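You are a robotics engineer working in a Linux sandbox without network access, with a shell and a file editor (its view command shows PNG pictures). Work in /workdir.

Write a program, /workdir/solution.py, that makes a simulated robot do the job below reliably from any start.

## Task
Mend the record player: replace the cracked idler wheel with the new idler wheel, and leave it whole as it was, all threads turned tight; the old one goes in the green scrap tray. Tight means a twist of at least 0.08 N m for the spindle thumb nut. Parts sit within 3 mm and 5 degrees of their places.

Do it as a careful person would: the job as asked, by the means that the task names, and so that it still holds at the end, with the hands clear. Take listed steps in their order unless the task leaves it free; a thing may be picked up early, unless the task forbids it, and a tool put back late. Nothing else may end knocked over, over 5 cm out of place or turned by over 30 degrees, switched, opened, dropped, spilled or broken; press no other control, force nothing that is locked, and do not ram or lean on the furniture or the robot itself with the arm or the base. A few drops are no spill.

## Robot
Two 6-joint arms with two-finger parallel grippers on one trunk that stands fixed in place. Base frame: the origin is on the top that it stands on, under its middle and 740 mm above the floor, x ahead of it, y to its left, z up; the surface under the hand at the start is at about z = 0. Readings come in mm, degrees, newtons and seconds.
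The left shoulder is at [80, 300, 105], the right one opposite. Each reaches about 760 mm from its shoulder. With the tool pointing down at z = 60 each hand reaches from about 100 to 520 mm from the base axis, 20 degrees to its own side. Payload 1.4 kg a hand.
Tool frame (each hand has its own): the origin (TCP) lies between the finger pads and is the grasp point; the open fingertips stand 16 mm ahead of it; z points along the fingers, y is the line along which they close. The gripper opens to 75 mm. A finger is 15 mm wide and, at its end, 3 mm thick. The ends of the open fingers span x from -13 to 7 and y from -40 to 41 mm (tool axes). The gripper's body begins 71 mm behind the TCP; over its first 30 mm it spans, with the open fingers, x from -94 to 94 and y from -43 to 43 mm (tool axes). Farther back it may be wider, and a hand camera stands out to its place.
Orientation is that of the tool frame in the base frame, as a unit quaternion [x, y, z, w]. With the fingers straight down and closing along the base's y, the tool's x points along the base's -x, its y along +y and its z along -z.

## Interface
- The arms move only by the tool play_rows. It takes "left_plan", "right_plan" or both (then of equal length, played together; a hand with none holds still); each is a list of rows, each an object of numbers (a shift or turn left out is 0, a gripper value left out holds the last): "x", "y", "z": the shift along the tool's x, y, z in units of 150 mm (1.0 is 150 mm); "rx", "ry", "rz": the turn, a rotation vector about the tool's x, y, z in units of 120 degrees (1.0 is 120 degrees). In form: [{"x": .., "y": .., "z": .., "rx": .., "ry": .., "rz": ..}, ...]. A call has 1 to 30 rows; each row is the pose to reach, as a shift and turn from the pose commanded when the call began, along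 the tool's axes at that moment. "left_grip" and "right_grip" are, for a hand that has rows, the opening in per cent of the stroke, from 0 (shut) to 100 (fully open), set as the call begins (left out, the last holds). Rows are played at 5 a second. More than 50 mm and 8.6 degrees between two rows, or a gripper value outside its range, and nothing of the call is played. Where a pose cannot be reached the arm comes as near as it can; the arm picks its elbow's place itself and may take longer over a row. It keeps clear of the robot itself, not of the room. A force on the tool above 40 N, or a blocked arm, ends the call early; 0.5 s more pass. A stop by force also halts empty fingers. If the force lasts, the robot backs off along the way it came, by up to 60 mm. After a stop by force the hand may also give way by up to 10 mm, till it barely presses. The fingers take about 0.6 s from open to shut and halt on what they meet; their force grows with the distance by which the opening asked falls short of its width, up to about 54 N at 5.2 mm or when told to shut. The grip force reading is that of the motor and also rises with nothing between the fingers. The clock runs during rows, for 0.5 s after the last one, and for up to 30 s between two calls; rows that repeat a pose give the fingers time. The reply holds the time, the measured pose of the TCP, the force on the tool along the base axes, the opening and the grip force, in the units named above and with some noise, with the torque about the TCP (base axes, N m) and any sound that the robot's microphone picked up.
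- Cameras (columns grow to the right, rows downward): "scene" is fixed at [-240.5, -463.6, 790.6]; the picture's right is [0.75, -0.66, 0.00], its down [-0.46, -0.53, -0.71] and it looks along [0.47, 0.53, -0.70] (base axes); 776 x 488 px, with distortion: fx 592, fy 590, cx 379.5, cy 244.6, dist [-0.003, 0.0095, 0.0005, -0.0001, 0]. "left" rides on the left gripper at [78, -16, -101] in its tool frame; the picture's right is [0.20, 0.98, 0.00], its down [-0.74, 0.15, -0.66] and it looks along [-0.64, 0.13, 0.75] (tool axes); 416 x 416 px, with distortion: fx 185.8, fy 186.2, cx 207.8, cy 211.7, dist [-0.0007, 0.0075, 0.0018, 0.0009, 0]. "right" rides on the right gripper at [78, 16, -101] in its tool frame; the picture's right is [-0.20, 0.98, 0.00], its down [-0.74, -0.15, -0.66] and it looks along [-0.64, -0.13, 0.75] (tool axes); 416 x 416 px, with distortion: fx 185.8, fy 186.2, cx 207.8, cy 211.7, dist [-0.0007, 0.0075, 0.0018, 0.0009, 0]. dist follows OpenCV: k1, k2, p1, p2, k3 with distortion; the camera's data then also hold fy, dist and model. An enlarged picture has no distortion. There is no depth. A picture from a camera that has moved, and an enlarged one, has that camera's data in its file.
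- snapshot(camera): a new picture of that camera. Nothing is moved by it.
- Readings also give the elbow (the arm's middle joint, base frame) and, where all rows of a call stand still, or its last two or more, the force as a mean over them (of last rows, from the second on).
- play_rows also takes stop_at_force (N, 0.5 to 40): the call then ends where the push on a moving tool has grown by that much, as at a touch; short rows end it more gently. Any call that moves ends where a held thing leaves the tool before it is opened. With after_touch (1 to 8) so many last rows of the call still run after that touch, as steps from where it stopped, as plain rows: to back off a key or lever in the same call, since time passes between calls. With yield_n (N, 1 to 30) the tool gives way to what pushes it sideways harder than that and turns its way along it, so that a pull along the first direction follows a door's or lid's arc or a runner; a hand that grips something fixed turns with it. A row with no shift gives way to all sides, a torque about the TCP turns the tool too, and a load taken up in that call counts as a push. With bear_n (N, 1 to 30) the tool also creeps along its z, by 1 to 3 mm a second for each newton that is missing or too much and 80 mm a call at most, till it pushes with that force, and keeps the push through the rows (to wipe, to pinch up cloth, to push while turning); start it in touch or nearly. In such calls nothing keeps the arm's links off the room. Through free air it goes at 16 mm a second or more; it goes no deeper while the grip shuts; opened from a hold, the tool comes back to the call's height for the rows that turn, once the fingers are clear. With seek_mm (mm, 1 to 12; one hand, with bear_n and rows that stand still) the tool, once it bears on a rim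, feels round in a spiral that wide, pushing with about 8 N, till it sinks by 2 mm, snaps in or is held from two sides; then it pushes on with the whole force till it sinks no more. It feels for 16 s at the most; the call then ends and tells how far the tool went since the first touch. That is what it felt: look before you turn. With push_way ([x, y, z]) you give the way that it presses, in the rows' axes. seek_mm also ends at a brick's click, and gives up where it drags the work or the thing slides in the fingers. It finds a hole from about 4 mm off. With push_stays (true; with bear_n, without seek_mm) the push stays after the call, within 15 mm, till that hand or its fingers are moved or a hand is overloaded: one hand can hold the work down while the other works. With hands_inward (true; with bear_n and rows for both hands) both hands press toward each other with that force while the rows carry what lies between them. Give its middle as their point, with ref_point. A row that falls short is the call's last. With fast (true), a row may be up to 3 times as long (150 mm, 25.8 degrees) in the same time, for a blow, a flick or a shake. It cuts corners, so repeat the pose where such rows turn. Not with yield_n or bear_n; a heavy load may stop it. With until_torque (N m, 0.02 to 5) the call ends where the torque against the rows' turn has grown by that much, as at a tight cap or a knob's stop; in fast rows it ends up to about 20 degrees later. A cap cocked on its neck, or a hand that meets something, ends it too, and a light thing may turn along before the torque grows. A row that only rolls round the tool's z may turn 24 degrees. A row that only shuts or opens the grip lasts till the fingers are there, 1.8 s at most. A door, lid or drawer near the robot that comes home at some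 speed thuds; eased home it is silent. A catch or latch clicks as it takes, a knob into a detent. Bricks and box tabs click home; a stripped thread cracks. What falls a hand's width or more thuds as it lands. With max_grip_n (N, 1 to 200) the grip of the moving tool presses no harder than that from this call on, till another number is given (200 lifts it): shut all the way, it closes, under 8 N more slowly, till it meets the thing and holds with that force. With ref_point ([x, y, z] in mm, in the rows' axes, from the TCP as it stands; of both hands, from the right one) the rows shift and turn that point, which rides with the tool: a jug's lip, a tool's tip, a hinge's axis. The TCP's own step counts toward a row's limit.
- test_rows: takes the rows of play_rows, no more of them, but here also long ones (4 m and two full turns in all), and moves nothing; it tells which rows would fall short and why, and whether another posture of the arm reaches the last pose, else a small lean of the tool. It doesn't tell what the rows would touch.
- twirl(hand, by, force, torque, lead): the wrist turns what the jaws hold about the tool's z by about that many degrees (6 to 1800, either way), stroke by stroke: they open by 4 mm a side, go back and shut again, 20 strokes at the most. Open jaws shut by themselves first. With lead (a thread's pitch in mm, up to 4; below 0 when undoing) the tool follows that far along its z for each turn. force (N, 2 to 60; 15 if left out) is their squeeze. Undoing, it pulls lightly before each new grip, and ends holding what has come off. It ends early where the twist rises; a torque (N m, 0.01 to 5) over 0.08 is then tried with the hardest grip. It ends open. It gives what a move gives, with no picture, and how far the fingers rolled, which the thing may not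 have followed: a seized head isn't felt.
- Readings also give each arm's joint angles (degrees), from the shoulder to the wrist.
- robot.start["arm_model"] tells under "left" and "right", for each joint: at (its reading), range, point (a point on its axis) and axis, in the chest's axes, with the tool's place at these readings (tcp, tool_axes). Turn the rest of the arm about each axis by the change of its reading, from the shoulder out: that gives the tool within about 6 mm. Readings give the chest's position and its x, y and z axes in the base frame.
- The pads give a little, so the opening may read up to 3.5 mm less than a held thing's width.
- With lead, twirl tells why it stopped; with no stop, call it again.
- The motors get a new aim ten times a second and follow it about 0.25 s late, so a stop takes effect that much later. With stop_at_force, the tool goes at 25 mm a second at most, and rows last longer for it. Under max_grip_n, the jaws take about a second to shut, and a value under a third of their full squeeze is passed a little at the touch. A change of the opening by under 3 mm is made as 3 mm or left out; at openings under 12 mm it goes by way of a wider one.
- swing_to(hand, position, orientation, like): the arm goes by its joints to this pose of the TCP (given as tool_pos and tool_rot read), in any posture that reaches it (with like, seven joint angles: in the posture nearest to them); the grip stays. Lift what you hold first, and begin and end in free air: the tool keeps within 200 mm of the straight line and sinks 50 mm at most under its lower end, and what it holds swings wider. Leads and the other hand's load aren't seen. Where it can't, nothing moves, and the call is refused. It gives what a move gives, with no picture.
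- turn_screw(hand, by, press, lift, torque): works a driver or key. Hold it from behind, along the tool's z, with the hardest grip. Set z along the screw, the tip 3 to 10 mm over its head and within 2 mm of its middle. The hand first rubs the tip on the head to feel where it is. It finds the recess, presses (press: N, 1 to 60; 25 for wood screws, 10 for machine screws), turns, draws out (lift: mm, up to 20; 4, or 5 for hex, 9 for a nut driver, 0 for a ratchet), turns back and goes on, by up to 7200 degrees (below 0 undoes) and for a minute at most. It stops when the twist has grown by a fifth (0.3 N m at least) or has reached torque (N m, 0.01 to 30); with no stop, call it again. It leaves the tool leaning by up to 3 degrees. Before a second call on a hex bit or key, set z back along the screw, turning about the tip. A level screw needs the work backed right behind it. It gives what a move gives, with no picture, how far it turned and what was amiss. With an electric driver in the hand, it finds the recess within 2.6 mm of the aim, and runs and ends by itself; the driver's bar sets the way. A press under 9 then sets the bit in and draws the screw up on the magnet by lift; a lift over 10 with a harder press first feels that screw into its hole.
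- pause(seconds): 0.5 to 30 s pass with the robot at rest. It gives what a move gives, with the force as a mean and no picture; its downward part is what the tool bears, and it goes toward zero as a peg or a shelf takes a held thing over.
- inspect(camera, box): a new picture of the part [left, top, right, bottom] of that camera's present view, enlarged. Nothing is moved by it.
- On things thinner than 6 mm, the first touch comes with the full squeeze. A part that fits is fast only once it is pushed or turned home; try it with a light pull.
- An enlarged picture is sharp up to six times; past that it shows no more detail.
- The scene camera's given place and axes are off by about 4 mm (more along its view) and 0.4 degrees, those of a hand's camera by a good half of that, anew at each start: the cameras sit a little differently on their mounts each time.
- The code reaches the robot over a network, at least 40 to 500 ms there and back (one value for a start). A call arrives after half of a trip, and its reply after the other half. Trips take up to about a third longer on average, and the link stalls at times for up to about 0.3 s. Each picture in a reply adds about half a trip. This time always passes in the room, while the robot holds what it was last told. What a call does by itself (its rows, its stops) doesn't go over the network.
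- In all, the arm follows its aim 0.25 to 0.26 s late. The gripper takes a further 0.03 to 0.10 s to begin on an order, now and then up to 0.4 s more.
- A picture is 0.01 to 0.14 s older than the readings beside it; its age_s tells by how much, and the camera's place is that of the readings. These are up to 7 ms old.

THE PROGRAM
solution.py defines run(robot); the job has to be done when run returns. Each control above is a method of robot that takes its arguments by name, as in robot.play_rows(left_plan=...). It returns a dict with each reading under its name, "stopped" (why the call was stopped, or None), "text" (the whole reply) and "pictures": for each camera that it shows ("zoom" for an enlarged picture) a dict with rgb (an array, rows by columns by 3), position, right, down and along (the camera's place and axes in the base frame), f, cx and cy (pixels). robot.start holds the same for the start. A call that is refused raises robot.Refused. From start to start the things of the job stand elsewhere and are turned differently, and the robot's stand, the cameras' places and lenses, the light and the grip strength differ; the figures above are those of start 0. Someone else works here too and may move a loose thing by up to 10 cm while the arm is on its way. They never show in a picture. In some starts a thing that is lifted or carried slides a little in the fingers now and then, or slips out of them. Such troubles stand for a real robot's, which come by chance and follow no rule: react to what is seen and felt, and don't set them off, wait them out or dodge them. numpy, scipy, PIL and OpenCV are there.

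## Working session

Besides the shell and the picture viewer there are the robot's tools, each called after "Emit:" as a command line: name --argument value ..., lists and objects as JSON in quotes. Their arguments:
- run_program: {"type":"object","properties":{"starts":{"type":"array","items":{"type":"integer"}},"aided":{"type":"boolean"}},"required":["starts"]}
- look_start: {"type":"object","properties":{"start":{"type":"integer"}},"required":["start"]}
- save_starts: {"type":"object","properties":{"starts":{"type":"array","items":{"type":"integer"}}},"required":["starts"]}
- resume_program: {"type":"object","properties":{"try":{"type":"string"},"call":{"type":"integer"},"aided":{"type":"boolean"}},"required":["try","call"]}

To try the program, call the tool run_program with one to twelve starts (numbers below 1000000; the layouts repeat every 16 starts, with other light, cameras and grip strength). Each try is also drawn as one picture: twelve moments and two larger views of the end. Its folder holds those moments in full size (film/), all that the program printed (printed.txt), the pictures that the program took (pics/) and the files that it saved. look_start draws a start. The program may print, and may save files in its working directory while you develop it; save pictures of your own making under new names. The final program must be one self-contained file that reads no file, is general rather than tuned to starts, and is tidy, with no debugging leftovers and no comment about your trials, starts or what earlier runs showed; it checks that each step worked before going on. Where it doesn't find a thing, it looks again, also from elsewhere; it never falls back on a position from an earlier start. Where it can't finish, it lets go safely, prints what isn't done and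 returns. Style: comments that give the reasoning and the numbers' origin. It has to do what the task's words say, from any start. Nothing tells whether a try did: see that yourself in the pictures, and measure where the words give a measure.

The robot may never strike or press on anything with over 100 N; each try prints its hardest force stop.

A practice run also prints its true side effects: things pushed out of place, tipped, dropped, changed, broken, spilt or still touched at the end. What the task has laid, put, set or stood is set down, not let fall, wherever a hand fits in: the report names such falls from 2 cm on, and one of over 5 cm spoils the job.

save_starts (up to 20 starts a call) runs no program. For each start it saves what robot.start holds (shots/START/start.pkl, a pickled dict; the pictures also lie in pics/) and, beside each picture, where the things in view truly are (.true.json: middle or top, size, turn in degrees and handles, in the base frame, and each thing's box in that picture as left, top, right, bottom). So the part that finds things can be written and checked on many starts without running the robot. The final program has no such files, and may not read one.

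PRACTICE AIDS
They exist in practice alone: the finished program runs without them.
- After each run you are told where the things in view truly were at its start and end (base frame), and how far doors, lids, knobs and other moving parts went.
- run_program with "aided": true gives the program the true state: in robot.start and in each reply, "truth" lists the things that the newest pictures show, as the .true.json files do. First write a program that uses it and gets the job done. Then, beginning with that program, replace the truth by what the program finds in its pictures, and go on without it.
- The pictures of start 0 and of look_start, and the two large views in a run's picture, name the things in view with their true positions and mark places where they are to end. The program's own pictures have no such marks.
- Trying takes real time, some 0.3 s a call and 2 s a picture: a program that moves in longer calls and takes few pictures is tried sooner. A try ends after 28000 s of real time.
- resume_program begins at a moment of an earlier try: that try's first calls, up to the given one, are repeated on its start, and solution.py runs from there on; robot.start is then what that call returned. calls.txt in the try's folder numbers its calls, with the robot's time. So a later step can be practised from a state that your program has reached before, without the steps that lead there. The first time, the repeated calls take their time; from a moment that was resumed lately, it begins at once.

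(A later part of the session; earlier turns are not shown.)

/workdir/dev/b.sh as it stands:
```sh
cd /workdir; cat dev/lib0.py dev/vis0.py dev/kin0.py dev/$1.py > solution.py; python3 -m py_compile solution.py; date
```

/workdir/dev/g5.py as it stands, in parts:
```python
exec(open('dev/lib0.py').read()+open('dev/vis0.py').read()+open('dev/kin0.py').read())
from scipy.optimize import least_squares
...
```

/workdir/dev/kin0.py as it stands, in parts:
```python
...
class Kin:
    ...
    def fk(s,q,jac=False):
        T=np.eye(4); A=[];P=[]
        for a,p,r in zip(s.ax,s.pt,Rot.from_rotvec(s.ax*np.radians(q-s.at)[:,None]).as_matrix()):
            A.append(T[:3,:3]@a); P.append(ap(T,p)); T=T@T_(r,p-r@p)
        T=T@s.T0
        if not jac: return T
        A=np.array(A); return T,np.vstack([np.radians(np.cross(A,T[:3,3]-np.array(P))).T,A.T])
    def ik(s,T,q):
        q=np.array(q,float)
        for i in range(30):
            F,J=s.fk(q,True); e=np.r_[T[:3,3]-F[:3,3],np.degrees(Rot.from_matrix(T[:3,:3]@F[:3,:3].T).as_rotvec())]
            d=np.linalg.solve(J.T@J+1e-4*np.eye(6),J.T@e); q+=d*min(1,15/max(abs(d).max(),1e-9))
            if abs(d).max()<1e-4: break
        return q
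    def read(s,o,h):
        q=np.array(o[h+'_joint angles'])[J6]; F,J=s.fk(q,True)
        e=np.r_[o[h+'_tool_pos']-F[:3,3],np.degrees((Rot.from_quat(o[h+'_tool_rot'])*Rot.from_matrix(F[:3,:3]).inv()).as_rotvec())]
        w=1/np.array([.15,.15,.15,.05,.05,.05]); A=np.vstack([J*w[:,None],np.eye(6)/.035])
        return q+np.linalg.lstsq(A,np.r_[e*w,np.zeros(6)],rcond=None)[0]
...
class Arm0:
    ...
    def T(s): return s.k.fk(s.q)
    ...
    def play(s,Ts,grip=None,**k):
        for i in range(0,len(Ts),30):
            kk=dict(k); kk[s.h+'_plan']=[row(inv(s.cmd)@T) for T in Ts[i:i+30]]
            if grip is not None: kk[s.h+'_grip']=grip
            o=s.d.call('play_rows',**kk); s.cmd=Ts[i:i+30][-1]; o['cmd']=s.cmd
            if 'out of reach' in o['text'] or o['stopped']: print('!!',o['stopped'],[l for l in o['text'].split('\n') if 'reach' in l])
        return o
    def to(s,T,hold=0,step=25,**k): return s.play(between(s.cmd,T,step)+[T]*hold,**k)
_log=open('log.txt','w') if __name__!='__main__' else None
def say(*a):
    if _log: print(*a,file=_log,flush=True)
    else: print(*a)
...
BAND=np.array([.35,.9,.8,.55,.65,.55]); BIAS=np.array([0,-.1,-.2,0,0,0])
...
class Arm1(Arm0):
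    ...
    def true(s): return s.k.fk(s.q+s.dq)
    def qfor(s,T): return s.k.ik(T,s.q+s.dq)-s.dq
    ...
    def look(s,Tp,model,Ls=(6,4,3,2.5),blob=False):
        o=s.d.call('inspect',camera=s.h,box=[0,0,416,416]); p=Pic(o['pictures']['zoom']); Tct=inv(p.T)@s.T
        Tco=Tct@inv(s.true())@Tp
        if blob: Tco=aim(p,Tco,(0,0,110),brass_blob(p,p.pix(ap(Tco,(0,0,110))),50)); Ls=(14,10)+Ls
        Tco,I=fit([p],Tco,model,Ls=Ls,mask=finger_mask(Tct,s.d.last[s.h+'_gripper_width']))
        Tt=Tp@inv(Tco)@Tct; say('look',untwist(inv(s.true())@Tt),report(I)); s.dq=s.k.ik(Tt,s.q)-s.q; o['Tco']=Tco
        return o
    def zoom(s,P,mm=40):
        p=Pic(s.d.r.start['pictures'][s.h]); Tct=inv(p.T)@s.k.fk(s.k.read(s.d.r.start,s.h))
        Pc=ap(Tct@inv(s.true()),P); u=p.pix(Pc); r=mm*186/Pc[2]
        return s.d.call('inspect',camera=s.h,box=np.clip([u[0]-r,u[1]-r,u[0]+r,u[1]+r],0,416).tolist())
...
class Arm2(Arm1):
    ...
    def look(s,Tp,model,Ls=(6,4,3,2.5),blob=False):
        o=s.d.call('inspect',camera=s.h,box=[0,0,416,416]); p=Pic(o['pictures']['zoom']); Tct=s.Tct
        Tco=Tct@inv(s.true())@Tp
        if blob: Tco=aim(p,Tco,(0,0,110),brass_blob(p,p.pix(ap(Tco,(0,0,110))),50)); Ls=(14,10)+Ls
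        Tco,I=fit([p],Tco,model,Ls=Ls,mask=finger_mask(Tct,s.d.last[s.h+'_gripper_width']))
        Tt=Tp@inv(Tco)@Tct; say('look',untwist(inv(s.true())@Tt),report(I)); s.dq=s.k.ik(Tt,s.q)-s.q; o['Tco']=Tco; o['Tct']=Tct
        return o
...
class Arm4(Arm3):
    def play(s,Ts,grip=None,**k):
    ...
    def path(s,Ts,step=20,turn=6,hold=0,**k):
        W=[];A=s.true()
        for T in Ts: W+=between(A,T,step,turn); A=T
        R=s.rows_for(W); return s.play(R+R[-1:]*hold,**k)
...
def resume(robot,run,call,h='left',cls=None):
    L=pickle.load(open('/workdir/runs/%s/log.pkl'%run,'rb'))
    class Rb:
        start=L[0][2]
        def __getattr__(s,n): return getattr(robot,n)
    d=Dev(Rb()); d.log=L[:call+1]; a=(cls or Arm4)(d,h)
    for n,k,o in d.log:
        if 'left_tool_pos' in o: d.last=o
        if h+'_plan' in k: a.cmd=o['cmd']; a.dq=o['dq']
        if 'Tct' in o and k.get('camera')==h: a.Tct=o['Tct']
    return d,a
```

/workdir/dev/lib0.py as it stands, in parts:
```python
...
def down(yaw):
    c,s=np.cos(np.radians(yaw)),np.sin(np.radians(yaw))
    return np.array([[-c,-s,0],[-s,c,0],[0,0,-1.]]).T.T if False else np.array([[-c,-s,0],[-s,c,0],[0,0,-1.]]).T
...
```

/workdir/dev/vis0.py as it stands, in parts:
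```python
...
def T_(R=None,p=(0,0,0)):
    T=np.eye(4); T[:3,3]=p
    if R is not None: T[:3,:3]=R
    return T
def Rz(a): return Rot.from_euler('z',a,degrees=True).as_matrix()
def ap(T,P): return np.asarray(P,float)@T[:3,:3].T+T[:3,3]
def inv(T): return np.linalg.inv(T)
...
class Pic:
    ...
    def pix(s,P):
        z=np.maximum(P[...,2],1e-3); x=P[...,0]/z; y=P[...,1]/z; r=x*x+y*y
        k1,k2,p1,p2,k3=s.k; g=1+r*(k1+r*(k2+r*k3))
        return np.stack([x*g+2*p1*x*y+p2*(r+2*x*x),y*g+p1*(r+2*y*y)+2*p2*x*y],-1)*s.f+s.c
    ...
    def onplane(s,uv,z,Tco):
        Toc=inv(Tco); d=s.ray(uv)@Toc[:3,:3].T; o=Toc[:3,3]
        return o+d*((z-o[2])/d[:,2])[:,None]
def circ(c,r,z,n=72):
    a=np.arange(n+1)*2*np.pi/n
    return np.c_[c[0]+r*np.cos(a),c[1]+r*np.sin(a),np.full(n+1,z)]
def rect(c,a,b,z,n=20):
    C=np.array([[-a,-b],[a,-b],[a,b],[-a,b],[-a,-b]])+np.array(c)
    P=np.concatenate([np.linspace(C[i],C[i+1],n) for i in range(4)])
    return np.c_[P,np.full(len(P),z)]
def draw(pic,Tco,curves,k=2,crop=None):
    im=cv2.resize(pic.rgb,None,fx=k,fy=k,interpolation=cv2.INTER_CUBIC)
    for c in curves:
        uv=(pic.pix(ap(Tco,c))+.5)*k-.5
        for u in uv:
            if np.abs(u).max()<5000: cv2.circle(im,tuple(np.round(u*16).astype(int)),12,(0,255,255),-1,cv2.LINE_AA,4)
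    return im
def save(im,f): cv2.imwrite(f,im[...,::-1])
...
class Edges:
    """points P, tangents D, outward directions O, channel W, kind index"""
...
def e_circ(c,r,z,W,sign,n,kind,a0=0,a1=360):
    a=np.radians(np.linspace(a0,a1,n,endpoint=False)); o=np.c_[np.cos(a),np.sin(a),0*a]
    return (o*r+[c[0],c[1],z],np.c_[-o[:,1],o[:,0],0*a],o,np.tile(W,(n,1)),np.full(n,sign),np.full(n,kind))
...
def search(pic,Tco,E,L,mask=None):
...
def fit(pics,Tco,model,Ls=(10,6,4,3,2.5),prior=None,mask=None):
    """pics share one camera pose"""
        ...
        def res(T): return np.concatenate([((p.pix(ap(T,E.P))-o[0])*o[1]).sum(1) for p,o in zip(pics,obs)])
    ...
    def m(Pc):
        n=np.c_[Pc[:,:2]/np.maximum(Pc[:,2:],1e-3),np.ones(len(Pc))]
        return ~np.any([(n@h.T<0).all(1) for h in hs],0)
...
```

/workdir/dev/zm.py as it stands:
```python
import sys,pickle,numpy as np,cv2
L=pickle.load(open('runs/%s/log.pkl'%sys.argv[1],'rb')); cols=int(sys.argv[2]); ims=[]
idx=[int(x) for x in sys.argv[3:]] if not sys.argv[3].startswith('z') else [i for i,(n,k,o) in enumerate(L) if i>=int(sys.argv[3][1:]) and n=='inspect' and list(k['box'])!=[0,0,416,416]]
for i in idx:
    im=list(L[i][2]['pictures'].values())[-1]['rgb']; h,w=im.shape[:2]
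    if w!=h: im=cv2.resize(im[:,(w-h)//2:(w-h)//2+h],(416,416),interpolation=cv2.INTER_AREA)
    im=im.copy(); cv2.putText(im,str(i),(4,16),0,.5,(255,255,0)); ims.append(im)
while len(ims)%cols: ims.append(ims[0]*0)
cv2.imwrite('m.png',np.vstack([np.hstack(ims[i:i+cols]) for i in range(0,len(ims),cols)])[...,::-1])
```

View /workdir/m.png

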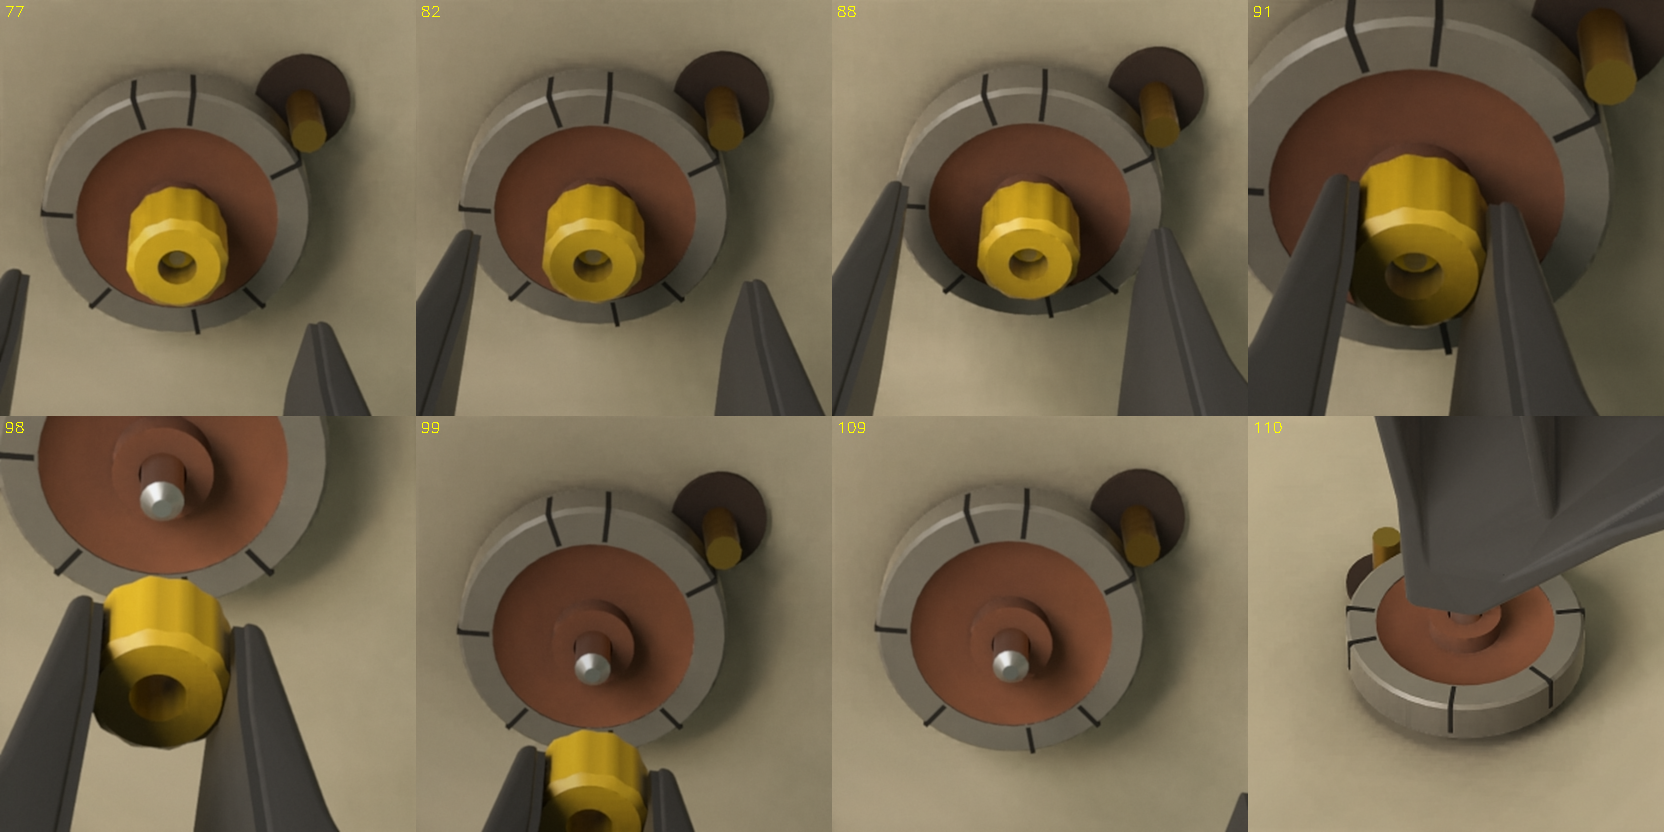

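```bash
cd /workdir && cat > dev/hd.py <<'EOF'
import sys,pickle,os
os.chdir('/workdir')
exec(open('dev/lib0.py').read()); exec(open('dev/vis0.py').read())
exec(open('dev/kin0.py').read().replace("open('log.txt','w') if __name__!='__main__' else None","None"))
def load(r): return pickle.load(open('runs/%s/log.pkl'%r,'rb'))
def zp(L,i): return Pic(L[i][2]['pictures']['zoom'])
def cfit(p,Tco,c,r,z,W,sign,a0=0,a1=360,free='xyz',Ls=(8,5,3,3)):
    v=np.array([c[0],c[1],z,r],float); idx=['xyzr'.index(k) for k in free]
    mk=lambda v: Edges([e_circ(v[:2],v[3],v[2],W,sign,90,0,a0,a1)])
    for L in Ls:
        o=search(p,Tco,mk(v),L); res=lambda v:((p.pix(ap(Tco,mk(v).P))-o[0])*o[1]).sum(1)
        for it in range(4):
            r_=res(v); J=np.stack([(res(v+np.eye(4)[k]*.01)-r_)/.01 for k in idx],1); w=o[2]/(1+(r_/(L/3 if it==0 else .7))**2)
            v[idx]-=np.linalg.solve(J.T@(J*w[:,None])+1e-4*np.eye(len(idx)),J.T@(w*r_))
    return v,int(((abs(res(v))<1)&(o[2]>0)).sum())
EOF
cat > dev/g6.py <<'EOF'
exec(open('/workdir/dev/hd.py').read())
L=load('011_start0')
for i,j in ((71,72),(76,77),(90,91),(97,99),(108,109)):
    Tco=L[i][2]['Tco']; p=zp(L,j)
    for z in (69,):
        print(j,'disc',cfit(p,Tco,(37.1,-37.3),14.5,z,REDC,1,free='xyr',Ls=(20,12,6,3)), cfit(p,Tco,(37.1,-37.3),14.5,z,REDC,1,free='xyzr',Ls=(20,12,6,3)))
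Tco=L[108][2]['Tco']; p=zp(L,109)
for z in (80,): print('post top',p.onplane([(178,251)],z,Tco))
print('shaft top',p.onplane([(311,133)],73,Tco),'base',p.onplane([(307,97)],58,Tco))
c=(37.3,-37.3)
ims=[draw(p,Tco,[circ(c,20,69),circ(c,20,61),circ(c,14.5,69),circ(c,6,71,24),circ(c,2.5,78,12),circ(c,1.25,80,8)])]
Tco=L[76][2]['Tco']; p=zp(L,77)
ims+=[draw(p,Tco,[circ(c,7,72,36),circ(c,7,81,36),circ(c,2.6,82,12)])]
save(np.hstack(ims),'m.png')
EOF
python3 dev/g6.py
```

```text
72 disc (array([ 38.16, -37.15,  69.  ,  14.99]), 73) (array([ 37.69, -37.34,  70.1 ,  14.9 ]), 73)
77 disc (array([ 38.5 , -37.47,  69.  ,  14.98]), 89) (array([ 35.12, -42.01,  79.37,  13.95]), 90)
91 disc (array([ 37.78, -37.57,  69.  ,  15.03]), 60) (array([ 36.68, -38.91,  71.61,  14.72]), 60)
99 disc (array([ 38.68, -37.38,  69.  ,  14.95]), 89) (array([ 35.15, -41.81,  80.23,  13.9 ]), 89)
109 disc (array([ 38.19, -37.49,  69.  ,  15.  ]), 90) (array([ 34.77, -41.78,  79.76,  13.95]), 90)
post top [[ 37.57 -38.45  80.  ]]
shaft top [[ 14.17 -38.65  73.  ]] base [[ 14.06 -37.62  58.  ]]
```

View /workdir/m.png

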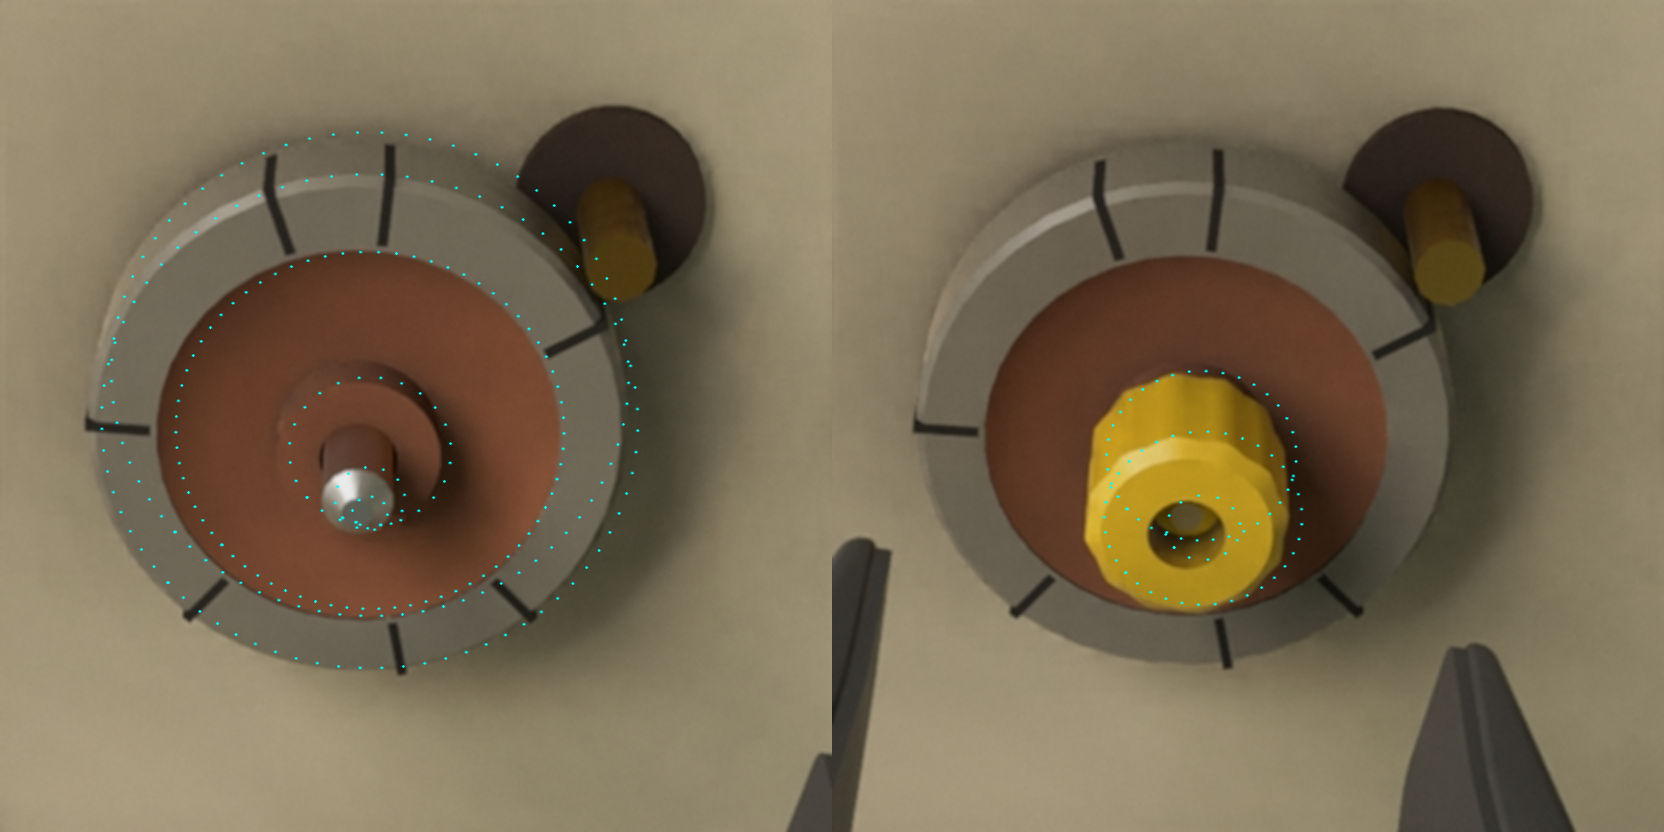

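```bash
cd /workdir
cat > dev/g7.py <<'EOF'
exec(open('/workdir/dev/hd.py').read())
L=load('011_start0'); k=Kin(L[0][2]['arm_model']['left'],np.array([0,0,105.]))
Tp=T_(Rz(-96),(266,98,0)); qp=None
for i,(n,kw,o) in enumerate(L):
    if 'left_tool_pos' in o:
        last=o; qn=k.read(o,'left'); 
        if qp is not None: mv=qn-qp
        qp=qn
    if 'Tco' in o:
        q=k.read(last,'left'); dq=k.ik(Tp@inv(o['Tco'])@o['Tct'],q)-q; e=k.ik(last['cmd'],q)-q
        print(i,'dq',dq,'e',e,'mv',np.round(mv,1),'F',last['left_wrist_force'])
print(k.rng); print(k.ax); print(k.pt); print(k.at); print(k.T0)
import json,glob
for s in list(range(10))+list(range(11,16)):
    t={x['name']:x for x in json.load(open('shots/%d/pics/000_scene.true.json'%s))['things']}
    c=t['spindle thumb nut']; P=ap(T_(Rz(c['yaw']),c['centre']),(38.2,-37.5,0)); w=t.get('new idler wheel',{'centre':[0,0,0]})['centre']
    print(s,c['centre'][:2],c['yaw'],'post',P[:2],'dR %.0f dL %.0f'%(np.hypot(P[0]-60,P[1]+300),np.hypot(P[0]-60,P[1]-300)),'wheel',w[:2],'%.0f %.0f'%(np.hypot(w[0]-60,w[1]+300),np.degrees(np.arctan2(w[1]+300,w[0]-60))),'tray',t['green scrap tray']['centre'][:2],t['green scrap tray']['yaw'],'leaf',t['leaflet']['centre'][:2],t['leaflet']['yaw'])
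EOF
python3 dev/g7.py
```

```text
5 dq [ 1.79 -0.11 -0.14 -0.58  3.32  3.65] e [ 0.27  1.09 -1.4   0.96  0.76 -0.43] mv [ 44.4  19.8 -22.6   3.2   0.5  -0.5] F [-3.1, 4.2, -2.2]
7 dq [ 2.34 -0.24  0.03 -0.78  3.9   4.08] e [ 0.2  -0.83  0.73 -0.71 -0.29 -0.83] mv [  7.1 -11.   17.1  -5.1  -3.6 -94.5] F [1.6, -1.7, 2.0]
9 dq [ 2.49 -0.42  0.13 -0.9   3.81  4.12] e [-0.6   0.68  0.79 -0.5  -0.77 -0.85] mv [-0.5  0.4  3.8 -4.  -0.1 -0.4] F [-0.8, -0.8, 2.0]
54 dq [ 1.59 -0.26  0.04 -0.85  3.21  3.62] e [ 0.19  0.79 -0.55  0.32  0.77 -0.46] mv [ 56.1  -9.8 -17.9  27.1   2.   -1. ] F [-3.1, 2.7, -1.6]
57 dq [ 1.62 -0.12  0.   -0.76  3.26  3.57] e [ 0.11 -1.08  0.39 -0.74  0.64  0.54] mv [ 1.  -0.4  8.  -7.   0.7  0.6] F [3.1, -2.7, 1.3]
71 dq [ 1.38  0.06 -0.48 -0.37  2.91  3.37] e [ 0.5   0.58 -0.8   0.76  0.78 -0.21] mv [ 58.3  20.  -45.8  25.2   1.7  -1.3] F [-3.3, 4.0, -2.2]
74 dq [ 1.38  0.1  -0.55 -0.3   2.91  3.35] e [ 0.5   0.58 -0.8   0.76  0.78 -0.21] mv [ 58.3  20.  -45.8  25.2   1.7  -1.3] F [-3.3, 4.0, -2.2]
76 dq [ 1.98  0.91 -1.01 -0.17  3.57  3.98] e [ 0.07 -1.12  0.39 -0.57  0.77  0.2 ] mv [11.1 -1.   8.6 -7.2  0.4  0.9] F [3.7, -3.8, 1.9]
79 dq [ 2.05  0.23 -0.38 -0.55  3.52  3.77] e [-0.47 -1.15  0.49 -0.61 -0.5  -0.65] mv [-0.8 -0.7  3.6 -3.5 -0.7 -0.9] F [1.7, -3.2, 1.1]
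84 dq [ 1.63  0.04 -0.   -0.71  3.53  3.68] e [ 0.22  0.74  0.66 -0.38 -0.35 -0.3 ] mv [ 0.3  0.5  2.7 -3.2 -0.1 -0.3] F [0.5, 0.0, 2.0]
90 dq [ 1.95  0.09 -0.04 -0.9   3.35  3.59] e [-0.11 -1.11  0.56  0.57  0.48  0.4 ] mv [-0.  -0.   0.   0.   0.1 -0. ] F [1.8, -3.4, -0.2]
97 dq [ 2.26  1.15 -1.3   0.11  3.66  4.06] e [-0.06 -1.14 -0.84  0.65  0.61  0.57] mv [-0.  -0.3 -5.2  4.1 -0.1 -0.1] F [-0.2, 0.2, -2.2]
103 dq [ 1.78 -0.83  0.79 -1.26  3.01  3.37] e [-0.44  1.1   1.69 -2.47 -0.5  -0.79] mv [-0.2  0.4  1.4 -2.  -0.3 -0.2] F [1.3, -3.1, 12.3]
108 dq [ 1.81  0.43 -0.6  -0.55  3.51  3.91] e [ 0.23  0.56 -0.84  0.78  0.55 -0.52] mv [ 0.1  0.  -0.   0.2  0.  -0.2] F [-1.4, 3.2, -1.5]
[[-148.  173.]
 [ -88.  118.]
 [   2.  175.]
 [ -88.   88.]
 [   2.  178.]
 [-118.  118.]]
[[ 0.    0.   -1.  ]
 [ 0.01  1.    0.  ]
 [ 0.01  1.    0.  ]
 [ 0.01  1.    0.  ]
 [ 1.   -0.01 -0.01]
 [ 0.01  0.01  1.  ]]
[[ 60.  300.   64.1]
 [ 80.  299.8 105. ]
 [192.  298.8 344.1]
 [444.2 296.7 349. ]
 [482.9 296.4 274.6]
 [443.  296.3 239.7]]
[ 0.49 25.1  77.55 77.96 89.28  0.73]
[[ -1.    -0.    -0.01 397.6 ]
 [ -0.     1.    -0.01 294.5 ]
 [  0.01  -0.01  -1.   109.2 ]
 [  0.     0.     0.     1.  ]]
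0 [266.0, 98.0] -96.0 post [224.71  63.93] dR 399 dL 288 wheel [135.0, -215.0] 113 49 tray [263.0, -175.0] -90.0 leaf [521.0, 51.0] -92.0
1 [211.0, 80.0] -60.0 post [197.62  28.17] dR 356 dL 305 wheel [36.0, -159.0] 143 100 tray [263.0, -175.0] -90.0 leaf [514.0, -49.0] -84.0
2 [249.0, 128.0] -82.0 post [217.18  84.95] dR 416 dL 266 wheel [61.0, -89.0] 211 90 tray [263.0, -175.0] -90.0 leaf [506.0, 64.0] -85.0
3 [208.0, 116.0] -102.0 post [163.38  86.43] dR 400 dL 237 wheel [139.0, -185.0] 140 56 tray [263.0, -175.0] -90.0 leaf [455.0, -35.0] -96.0
4 [260.0, 103.0] -103.0 post [214.87  74.21] dR 405 dL 274 wheel [152.0, -244.0] 108 31 tray [263.0, -175.0] -90.0 leaf [501.0, -5.0] -91.0
5 [275.0, 95.0] -94.0 post [234.93  59.51] dR 400 dL 297 wheel [143.0, -203.0] 128 49 tray [263.0, -175.0] -90.0 leaf [506.0, -46.0] -86.0
6 [267.0, 73.0] -77.0 post [239.05  27.34] dR 373 dL 326 wheel [157.0, -227.0] 121 37 tray [263.0, -175.0] -90.0 leaf [517.0, 42.0] -90.0
7 [245.0, 83.0] -76.0 post [217.86  36.86] dR 372 dL 307 wheel [70.0, -85.0] 215 87 tray [263.0, -175.0] -90.0 leaf [522.0, -99.0] -94.0
8 [220.0, 85.0] -82.0 post [188.18  41.95] dR 365 dL 288 wheel [48.0, -115.0] 185 94 tray [263.0, -175.0] -90.0 leaf [461.0, 79.0] -88.0
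9 [217.0, 95.0] -59.0 post [204.53  42.94] dR 372 dL 295 wheel [142.0, -203.0] 127 50 tray [263.0, -175.0] -90.0 leaf [522.0, 83.0] -91.0
11 [192.0, 101.0] -74.0 post [166.48  53.94] dR 370 dL 268 wheel [53.0, -152.0] 148 93 tray [263.0, -175.0] -90.0 leaf [503.0, 107.0] -97.0
12 [297.0, 89.0] -90.0 post [259.5  50.8] dR 404 dL 319 wheel [129.0, -124.0] 189 69 tray [263.0, -175.0] -90.0 leaf [537.0, 85.0] -91.0
13 [216.0, 66.0] -87.0 post [180.55  25.89] dR 347 dL 299 wheel [135.0, -194.0] 130 55 tray [263.0, -175.0] -90.0 leaf [495.0, -19.0] -82.0
14 [222.0, 103.0] -59.0 post [209.53  50.94] dR 381 dL 290 wheel [109.0, -171.0] 138 69 tray [263.0, -175.0] -90.0 leaf [507.0, 21.0] -90.0
15 [235.0, 85.0] -112.0 post [185.92  63.63] dR 385 dL 268 wheel [166.0, -204.0] 143 42 tray [263.0, -175.0] -90.0 leaf [512.0, 39.0] -93.0
```

```bash
cd /workdir && cat > dev/g8.py <<'EOF'
exec(open('/workdir/dev/hd.py').read())
import json
np.set_printoptions(precision=0)
S=list(range(10))+list(range(11,16)); ims=[]
for s in S:
    st=pickle.load(open('shots/%d/start.pkl'%s,'rb'))
    t={x['name']:x for x in json.load(open('shots/%d/pics/000_scene.true.json'%s))['things']}
    kl,kr=[Kin(st['arm_model'][h],np.array([0,0,105.])) for h in ('left','right')]
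    c=t['spindle thumb nut']; C=c['centre']; P=ap(T_(Rz(c['yaw']),C),(38.2,-37.5,0)); w=t['new idler wheel']['centre']
    rl=np.degrees(np.arctan2(C[1]-300,C[0]-60)); rr=np.degrees(np.arctan2(w[1]+300,w[0]-60))
    ik=lambda k,y,p,z: k.ik(T_(down(y),(p[0],p[1],z)),k.at+[-np.degrees(np.arctan2(p[1]-k.pt[0,1],p[0]-60)),0,0,0,0,0])
    print(s,'plat168',ik(kl,rl,C,168)[3],'nut',ik(kl,rl+100,C,130)[[3,5]],'post',ik(kr,c['yaw']+150,P,125)[1:],'wheel',ik(kr,rr,w,18)[1:4],ik(kr,rr-90,w,18)[[1,2,3,5]],ik(kr,rr-90,w,100)[[1,2,3,5]])
    p=Pic(st['pictures']['scene']); X,Y=np.meshgrid(np.arange(620,-140,-3.),np.arange(480,-420,-3.),indexing='ij')
    uv=p.pix(ap(inv(p.T),np.stack([X,Y,0*X],-1))).astype(np.float32); im=cv2.remap(p.rgb,uv[...,0],uv[...,1],1)
    px=lambda q:(int((480-q[1])/3),int((620-q[0])/3))
    cv2.line(im,px((620,400)),px((-140,400)),(0,255,255)); cv2.polylines(im,[np.array([px(q) for q in ap(T_(Rz(c['yaw']),C),rect((32,-4),125,100,0,2))])],True,(255,0,255))
    cv2.putText(im,str(s),(3,15),0,.5,(255,255,0)); ims.append(im)
save(np.vstack([np.hstack(ims[i:i+5]) for i in (0,5,10)]),'m.png')
EOF
python3 dev/g8.py | sed 's/\.[0-9]*//g'
```

```text
0 plat168 87 nut [77 91] post [43 46 92 90 10] wheel [-22 147  55] [-32 152  60  69] [-35 134  80  69]
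1 plat168 85 nut [77 90] post [ 29  69  83  90 -20] wheel [-14 142  52] [-109  141  148 -107] [ -90  125  144 -107]
2 plat168 85 nut [77 90] post [51 30 99 90 -0] wheel [  2 128  50] [ -7 136  51  78] [-12 121  71  78]
3 plat168 85 nut [77 89] post [42 48 91 90 24] wheel [-15 142  52] [-25 149  56  72] [-28 131  77  72]
4 plat168 86 nut [77 91] post [44 43 93 90 19] wheel [-23 148  55] [-34 153  61  68] [-36 135  81  68]
5 plat168 87 nut [77 91] post [43 45 92 90  7] wheel [-18 144  53] [-28 150  58  71] [-31 133  78  71]
6 plat168 88 nut [77 92] post [ 34  60  86  90 -10] wheel [-19 146  54] [-30 151  59  70] [-33 133  79  70]
7 plat168 86 nut [77 91] post [34 61 86 90 -8] wheel [  3 127  50] [ -6 135  51  78] [-11 120  71  78]
8 plat168 86 nut [77 91] post [32 64 84 90  1] wheel [ -4 133  50] [-13 141  52  77] [-18 125  73  77]
9 plat168 85 nut [77 90] post [ 33  62  85  90 -21] wheel [-18 145  53] [-28 150  58  71] [-31 133  79  71]
11 plat168 85 nut [77 89] post [33 62 85 90 -2] wheel [-13 141  52] [-22 147  55  73] [-26 130  76  73]
12 plat168 89 nut [77 92] post [45 42 93 90  0] wheel [ -3 133  50] [-12 140  52  77] [-17 125  72  77]
13 plat168 86 nut [77 91] post [27 71 82 90  6] wheel [-17 144  53] [-27 150  58  71] [-31 133  78  71]
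14 plat168 85 nut [77 90] post [ 36  58  87  90 -22] wheel [-15 143  53] [-25 149  56  72] [-29 132  77  72]
15 plat168 86 nut [77 91] post [36 57 87 90 30] wheel [-14 142  52] [-24 148  56  73] [-28 131  77  73]
```

View /workdir/m.png

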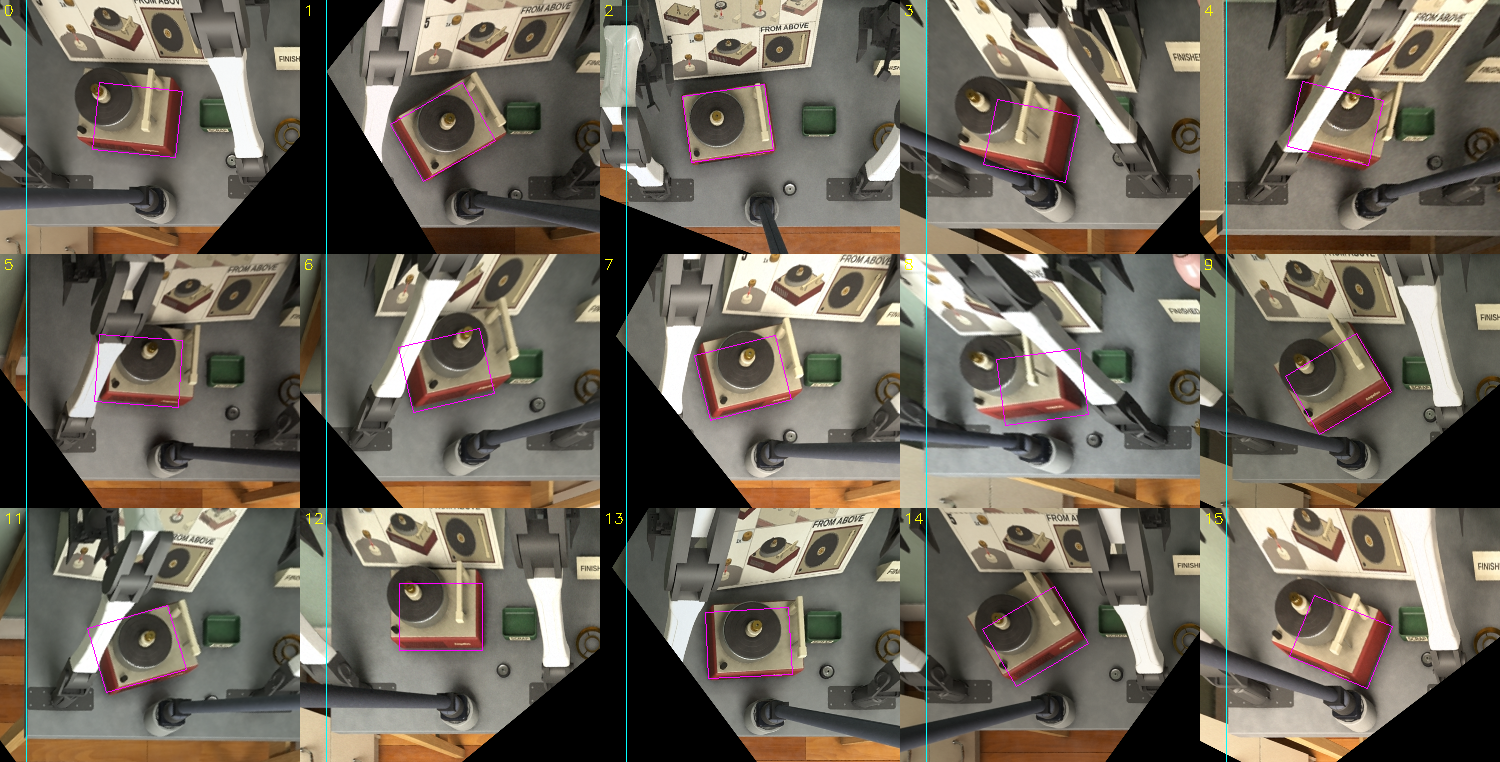

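```bash
cd /workdir
cat > dev/e9.py <<'EOF'
def run(robot):
  d,a=resume(robot,'011_start0',110)
  try:
    Tp=T_(Rz(-96),(266,98,0)); rad=lambda p: np.degrees(np.arctan2(p[1]-300,p[0]-60))
    K=ap(Tp,(38.2,-37.5,0)); at=lambda z,xy=K: T_(down(rad(K)),(xy[0],xy[1],z))
    a.path([at(102)],hold=1,step=6,grip=60); a.look(Tp,bare); rng=np.random.default_rng(0)
    def meas(T,tag):
        o=a.zoom([K[0],K[1],69],24); p=Pic(o['pictures']['zoom']); Tw=T_(p=(K[0],K[1],69))
        E=Edges([e_circ((0,0),15,0,REDC,1,90,0)]); Tco,I=fit([p],a.Tct@inv(a.true())@Tw,lambda e:E,Ls=(24,16,8,4,3),prior=[9,9,9,.01,.01,.01])
        Tt=Tw@inv(Tco)@a.Tct; say(tag,'vis',ap(inv(T),Tt[:3,3]),'enc',ap(inv(T),a.true()[:3,3]),'dq',a.qfor(T)-a.q)
    for v in (1,2,3):
        for i in range(7):
            T=at(102,K+rng.uniform(-1.5,1.5,3)); qd=a.qfor(T)
            if v==1: a.path([T_(p=(0,0,10))@T,T],step=5,hold=1)
            else:
                s=np.array([-1,1,1,-1,-1,-1.]); back=-s*np.array([1.2,.8,1.5,1.2,1.2,1.2])
                qs=[qd+back+BIAS-s*BAND]*2+[qd+back*f+BIAS+s*BAND for f in ((.5,0,0) if v==2 else (.75,.5,.3,.15,0,0))]
                a.play([a.k.fk(q) for q in qs])
            meas(T,'v%d'%v)
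    Q=ap(Tp,(60,30,0)); a.path([at(130),at(130,Q),at(82,Q)],hold=1); a.look(Tp,bare); a.st('above')
    for z in (78,76,74,72,70,67):
        a.path([at(z,Q)],hold=1); a.look(Tp,bare); a.st('z%d'%z)
    a.path([at(110,Q)])
  finally: d.save()
EOF
sh dev/b.sh e9
```

```text
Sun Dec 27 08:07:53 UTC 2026
```

Emit:
resume_program --try "011_start0" --call 110

```text
start 0: the program ran to its end; ended at 257 s after 59 calls; force stops 0; side effects: none; picture: runs/012_start0/film.png
truly, at the start (base frame, mm): portable record player middle [259.0, 67.0, 56.0], turned -96.0 degrees; new idler wheel middle [135.0, -215.0, 5.0], turned -92.0 degrees; turntable platter middle [266.0, 98.0, 82.0], turned -96.0 degrees; spindle thumb nut middle [266.0, 98.0, 108.0], turned -96.0 degrees; scrap top [263.0, -175.0, 4.0], turned -90.0 degrees; tent card middle [428.0, -400.0, 25.0], turned -90.0 degrees; green scrap tray middle [263.0, -175.0, 11.0], turned -90.0 degrees; finished oil lamp middle [448.0, -520.0, 111.0], turned -120.0 degrees; shade ring middle [208.0, -390.0, 5.0], turned -70.0 degrees; leaflet middle [521.0, 51.0, 133.0], turned -92.0 degrees
truly, at the end (base frame, mm): portable record player middle [259.0, 67.0, 56.0], turned -96.0 degrees; new idler wheel middle [135.0, -215.0, 5.0], turned -92.0 degrees; turntable platter middle [232.0, 353.0, 20.0], turned -37.0 degrees; idler clip middle [215.0, 151.0, 63.0], turned -85.0 degrees; spindle thumb nut middle [362.0, 375.0, 6.0], turned -126.0 degrees; cracked idler wheel middle [225.0, 65.0, 66.0], turned -96.0 degrees; scrap top [263.0, -175.0, 4.0], turned -90.0 degrees; tent card middle [428.0, -400.0, 25.0], turned -90.0 degrees; green scrap tray middle [263.0, -175.0, 11.0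], turned -90.0 degrees; leaflet middle [521.0, 51.0, 133.0], turned -92.0 degrees; finished oil lamp middle [448.0, -520.0, 111.0], turned -120.0 degrees; shade ring middle [208.0, -390.0, 5.0], turned -70.0 degrees
```

```bash
cd /workdir && cut -c1-170 runs/012_start0/log.txt
```

```text
look [ 1.63  4.43 -4.01  2.08 -2.22 -0.51] 0:66/66 -0.00~0.05 1:20/30 +0.15~0.68 2:52/54 -0.00~0.02
v1 vis [-3.69 -1.9   6.4 ] enc [ 0.31 -0.17  0.13] dq [-0.11 -0.04  0.   -0.08 -0.19 -0.18]
v1 vis [-4.82 -2.03  6.53] enc [-0.73 -1.04  0.05] dq [-0.18 -0.1   0.12  0.05  0.03 -0.05]
v1 vis [-4.98 -1.31  5.7 ] enc [-1.04  1.24 -0.55] dq [ 0.24 -0.13  0.3  -0.07  0.05  0.19]
v1 vis [-3.3  -2.19  5.79] enc [ 0.86 -0.13 -1.11] dq [ 0.06  0.28 -0.08 -0.12  0.16  0.02]
v1 vis [-3.79 -2.27  5.33] enc [ 0.19 -0.74 -0.84] dq [-0.18  0.07  0.1  -0.16 -0.15 -0.32]
v1 vis [-3.79 -2.    6.32] enc [0.19 0.47 0.06] dq [ 0.16 -0.01 -0.01 -0.04  0.14  0.06]
v1 vis [-3.05 -2.04  6.15] enc [ 0.95 -0.33 -0.24] dq [-0.13  0.26 -0.25  0.05 -0.16 -0.19]
v2 vis [-2.95 -2.14  5.1 ] enc [ 1.43  0.59 -1.24] dq [ 0.04  0.33 -0.13 -0.2  -0.1   0.12]
v2 vis [-5.5  -2.64  5.35] enc [-1.34  0.05 -1.31] dq [ 0.04 -0.13  0.49 -0.21  0.08  0.11]
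v2 vis [-5.3  -1.82  5.33] enc [-1.29  0.88 -1.02] dq [ 0.08 -0.03  0.32 -0.03 -0.14  0.04]
v2 vis [-2.76 -1.66  7.31] enc [1.27 1.17 1.06] dq [ 0.16  0.27 -0.57  0.31 -0.07  0.26]
v2 vis [-3.94 -2.15  5.5 ] enc [ 0.1   0.62 -0.58] dq [ 0.19 -0.03  0.16 -0.2   0.12  0.  ]
v2 vis [-3.42 -3.05  6.98] enc [ 1.09 -0.3   0.83] dq [-0.16  0.18 -0.41  0.19 -0.17 -0.02]
v2 vis [-2.97 -2.23  5.46] enc [ 0.86  0.59 -0.25] dq [ 0.11  0.39 -0.39  0.21  0.03  0.17]
v3 vis [-3.15 -3.32  4.44] enc [ 0.86 -0.64 -1.52] dq [-0.23  0.37 -0.08 -0.12 -0.25 -0.28]
v3 vis [-4.11 -2.7   4.97] enc [-0.03 -0.2  -1.39] dq [ 0.06  0.15  0.15 -0.16  0.16 -0.08]
v3 vis [-4.25 -2.49  6.03] enc [-0.06  0.21 -0.13] dq [ 0.02 -0.09  0.12 -0.12 -0.05 -0.02]
v3 vis [-4.33 -2.19  4.36] enc [-0.32  0.35 -1.71] dq [-0.02  0.06  0.33 -0.28 -0.16 -0.02]
v3 vis [-4.91 -2.87  5.08] enc [-0.9  -0.34 -0.91] dq [ 0.03  0.11  0.13  0.07  0.13 -0.12]
v3 vis [-4.36 -2.55  5.46] enc [-0.24  0.2  -0.76] dq [-0.03  0.25 -0.08  0.14 -0.15 -0.12]
v3 vis [-3.68 -2.75  6.43] enc [ 0.55 -0.15  0.24] dq [ 0.04  0.14 -0.22  0.11  0.07 -0.15]
look [-4.33 -3.42  7.31 -1.31  3.67  0.46] 0:14/14 -0.02~0.03 1:38/44 -0.01~0.04
156 above t 246.2 [286.21  33.19  80.38] tilt [-1.6   4.22] F [-1.2, 0.7, 5.2] T [-0.09, 0.0, 0.01] w 44.7 0.1 None []
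look [-0.11 -0.33  0.35 -0.06  0.18  0.14] 1:36/43 -0.00~0.05
158 z78 t 247.7 [290.05  35.31  77.08] tilt [-0.44  0.66] F [3.3, -4.6, 0.7] T [0.09, 0.02, 0.04] w 44.7 0.1 None []
look [-0.37 -0.05  0.84 -0.03  0.35 -0.11] 0:1/1 -0.00~0.00 1:35/42 -0.00~0.05
160 z76 t 249.2 [290.39  34.51  75.51] tilt [-0.26  0.45] F [3.0, -4.1, 1.7] T [0.06, 0.0, 0.01] w 44.7 0.1 None []
look [ 0.    0.07 -0.22 -0.05 -0.08 -0.03] 1:34/42 -0.00~0.05
162 z74 t 250.6 [290.23  34.63  75.52] tilt [-0.07  0.26] F [3.9, -4.8, 2.9] T [0.06, 0.03, -0.01] w 44.7 0.0 None []
look [ 0.   -0.06  0.14  0.04  0.05  0.04] 1:34/42 +0.01~0.06
164 z72 t 252.0 [290.2   34.68  75.44] tilt [ 0.16 -0.09] F [3.8, -4.8, 3.3] T [0.06, 0.01, 0.0] w 44.7 0.2 None []
look [ 0.03  0.13 -0.48 -0.08 -0.18 -0.02] 1:35/42 -0.01~0.08
166 z70 t 253.4 [290.31  34.85  75.1 ] tilt [ 0.3 -0.3] F [3.6, -3.0, 7.6] T [0.07, 0.14, 0.0] w 44.7 0.1 None []
look [-0.02  0.04 -0.24 -0.1  -0.07 -0.04] 1:35/42 -0.00~0.07
168 z67 t 255.0 [290.21  34.7   75.06] tilt [ 0.34 -0.31] F [2.2, -2.0, 8.2] T [-0.07, 0.1, 0.02] w 44.5 0.0 None []
```

```bash
cd /workdir && cat > dev/g9.py <<'EOF'
exec(open('/workdir/dev/hd.py').read())
L=load('012_start0'); k=Kin(L[0][2]['arm_model']['left'],np.array([0,0,105.]))
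for i in (156,158,160,162,164,166,168):
    last=[o for n,kw,o in L[:i+1] if 'left_tool_pos' in o][-1]
    print(i,k.fk(k.read(last,'left')+L[107][2]['dq'])[:3,3],last['left_wrist_force'])
ims=[]
for i in (112,156):
    o=L[i][2]; p=zp(L,i); Tco=o['Tco']
    ims.append(draw(p,Tco,[rect((32,-4),120,95,57.7,40),circ((0,0),9,72,16),circ((14.2,-37.6),7,58,16),circ((38.2,-37.5),15,69,24)]))
save(np.hstack(ims),'m.png')
EOF
python3 dev/g9.py
```

```text
156 [282.18  33.94  81.49] [-1.2, 0.7, 5.2]
158 [285.99  36.51  78.35] [3.3, -4.6, 0.7]
160 [286.11  36.08  77.61] [3.0, -4.1, 1.7]
162 [285.88  36.18  77.38] [3.9, -4.8, 2.9]
164 [285.88  36.29  77.41] [3.8, -4.8, 3.3]
166 [285.89  36.37  76.59] [3.6, -3.0, 7.6]
168 [285.75  36.21  76.31] [2.2, -2.0, 8.2]
```

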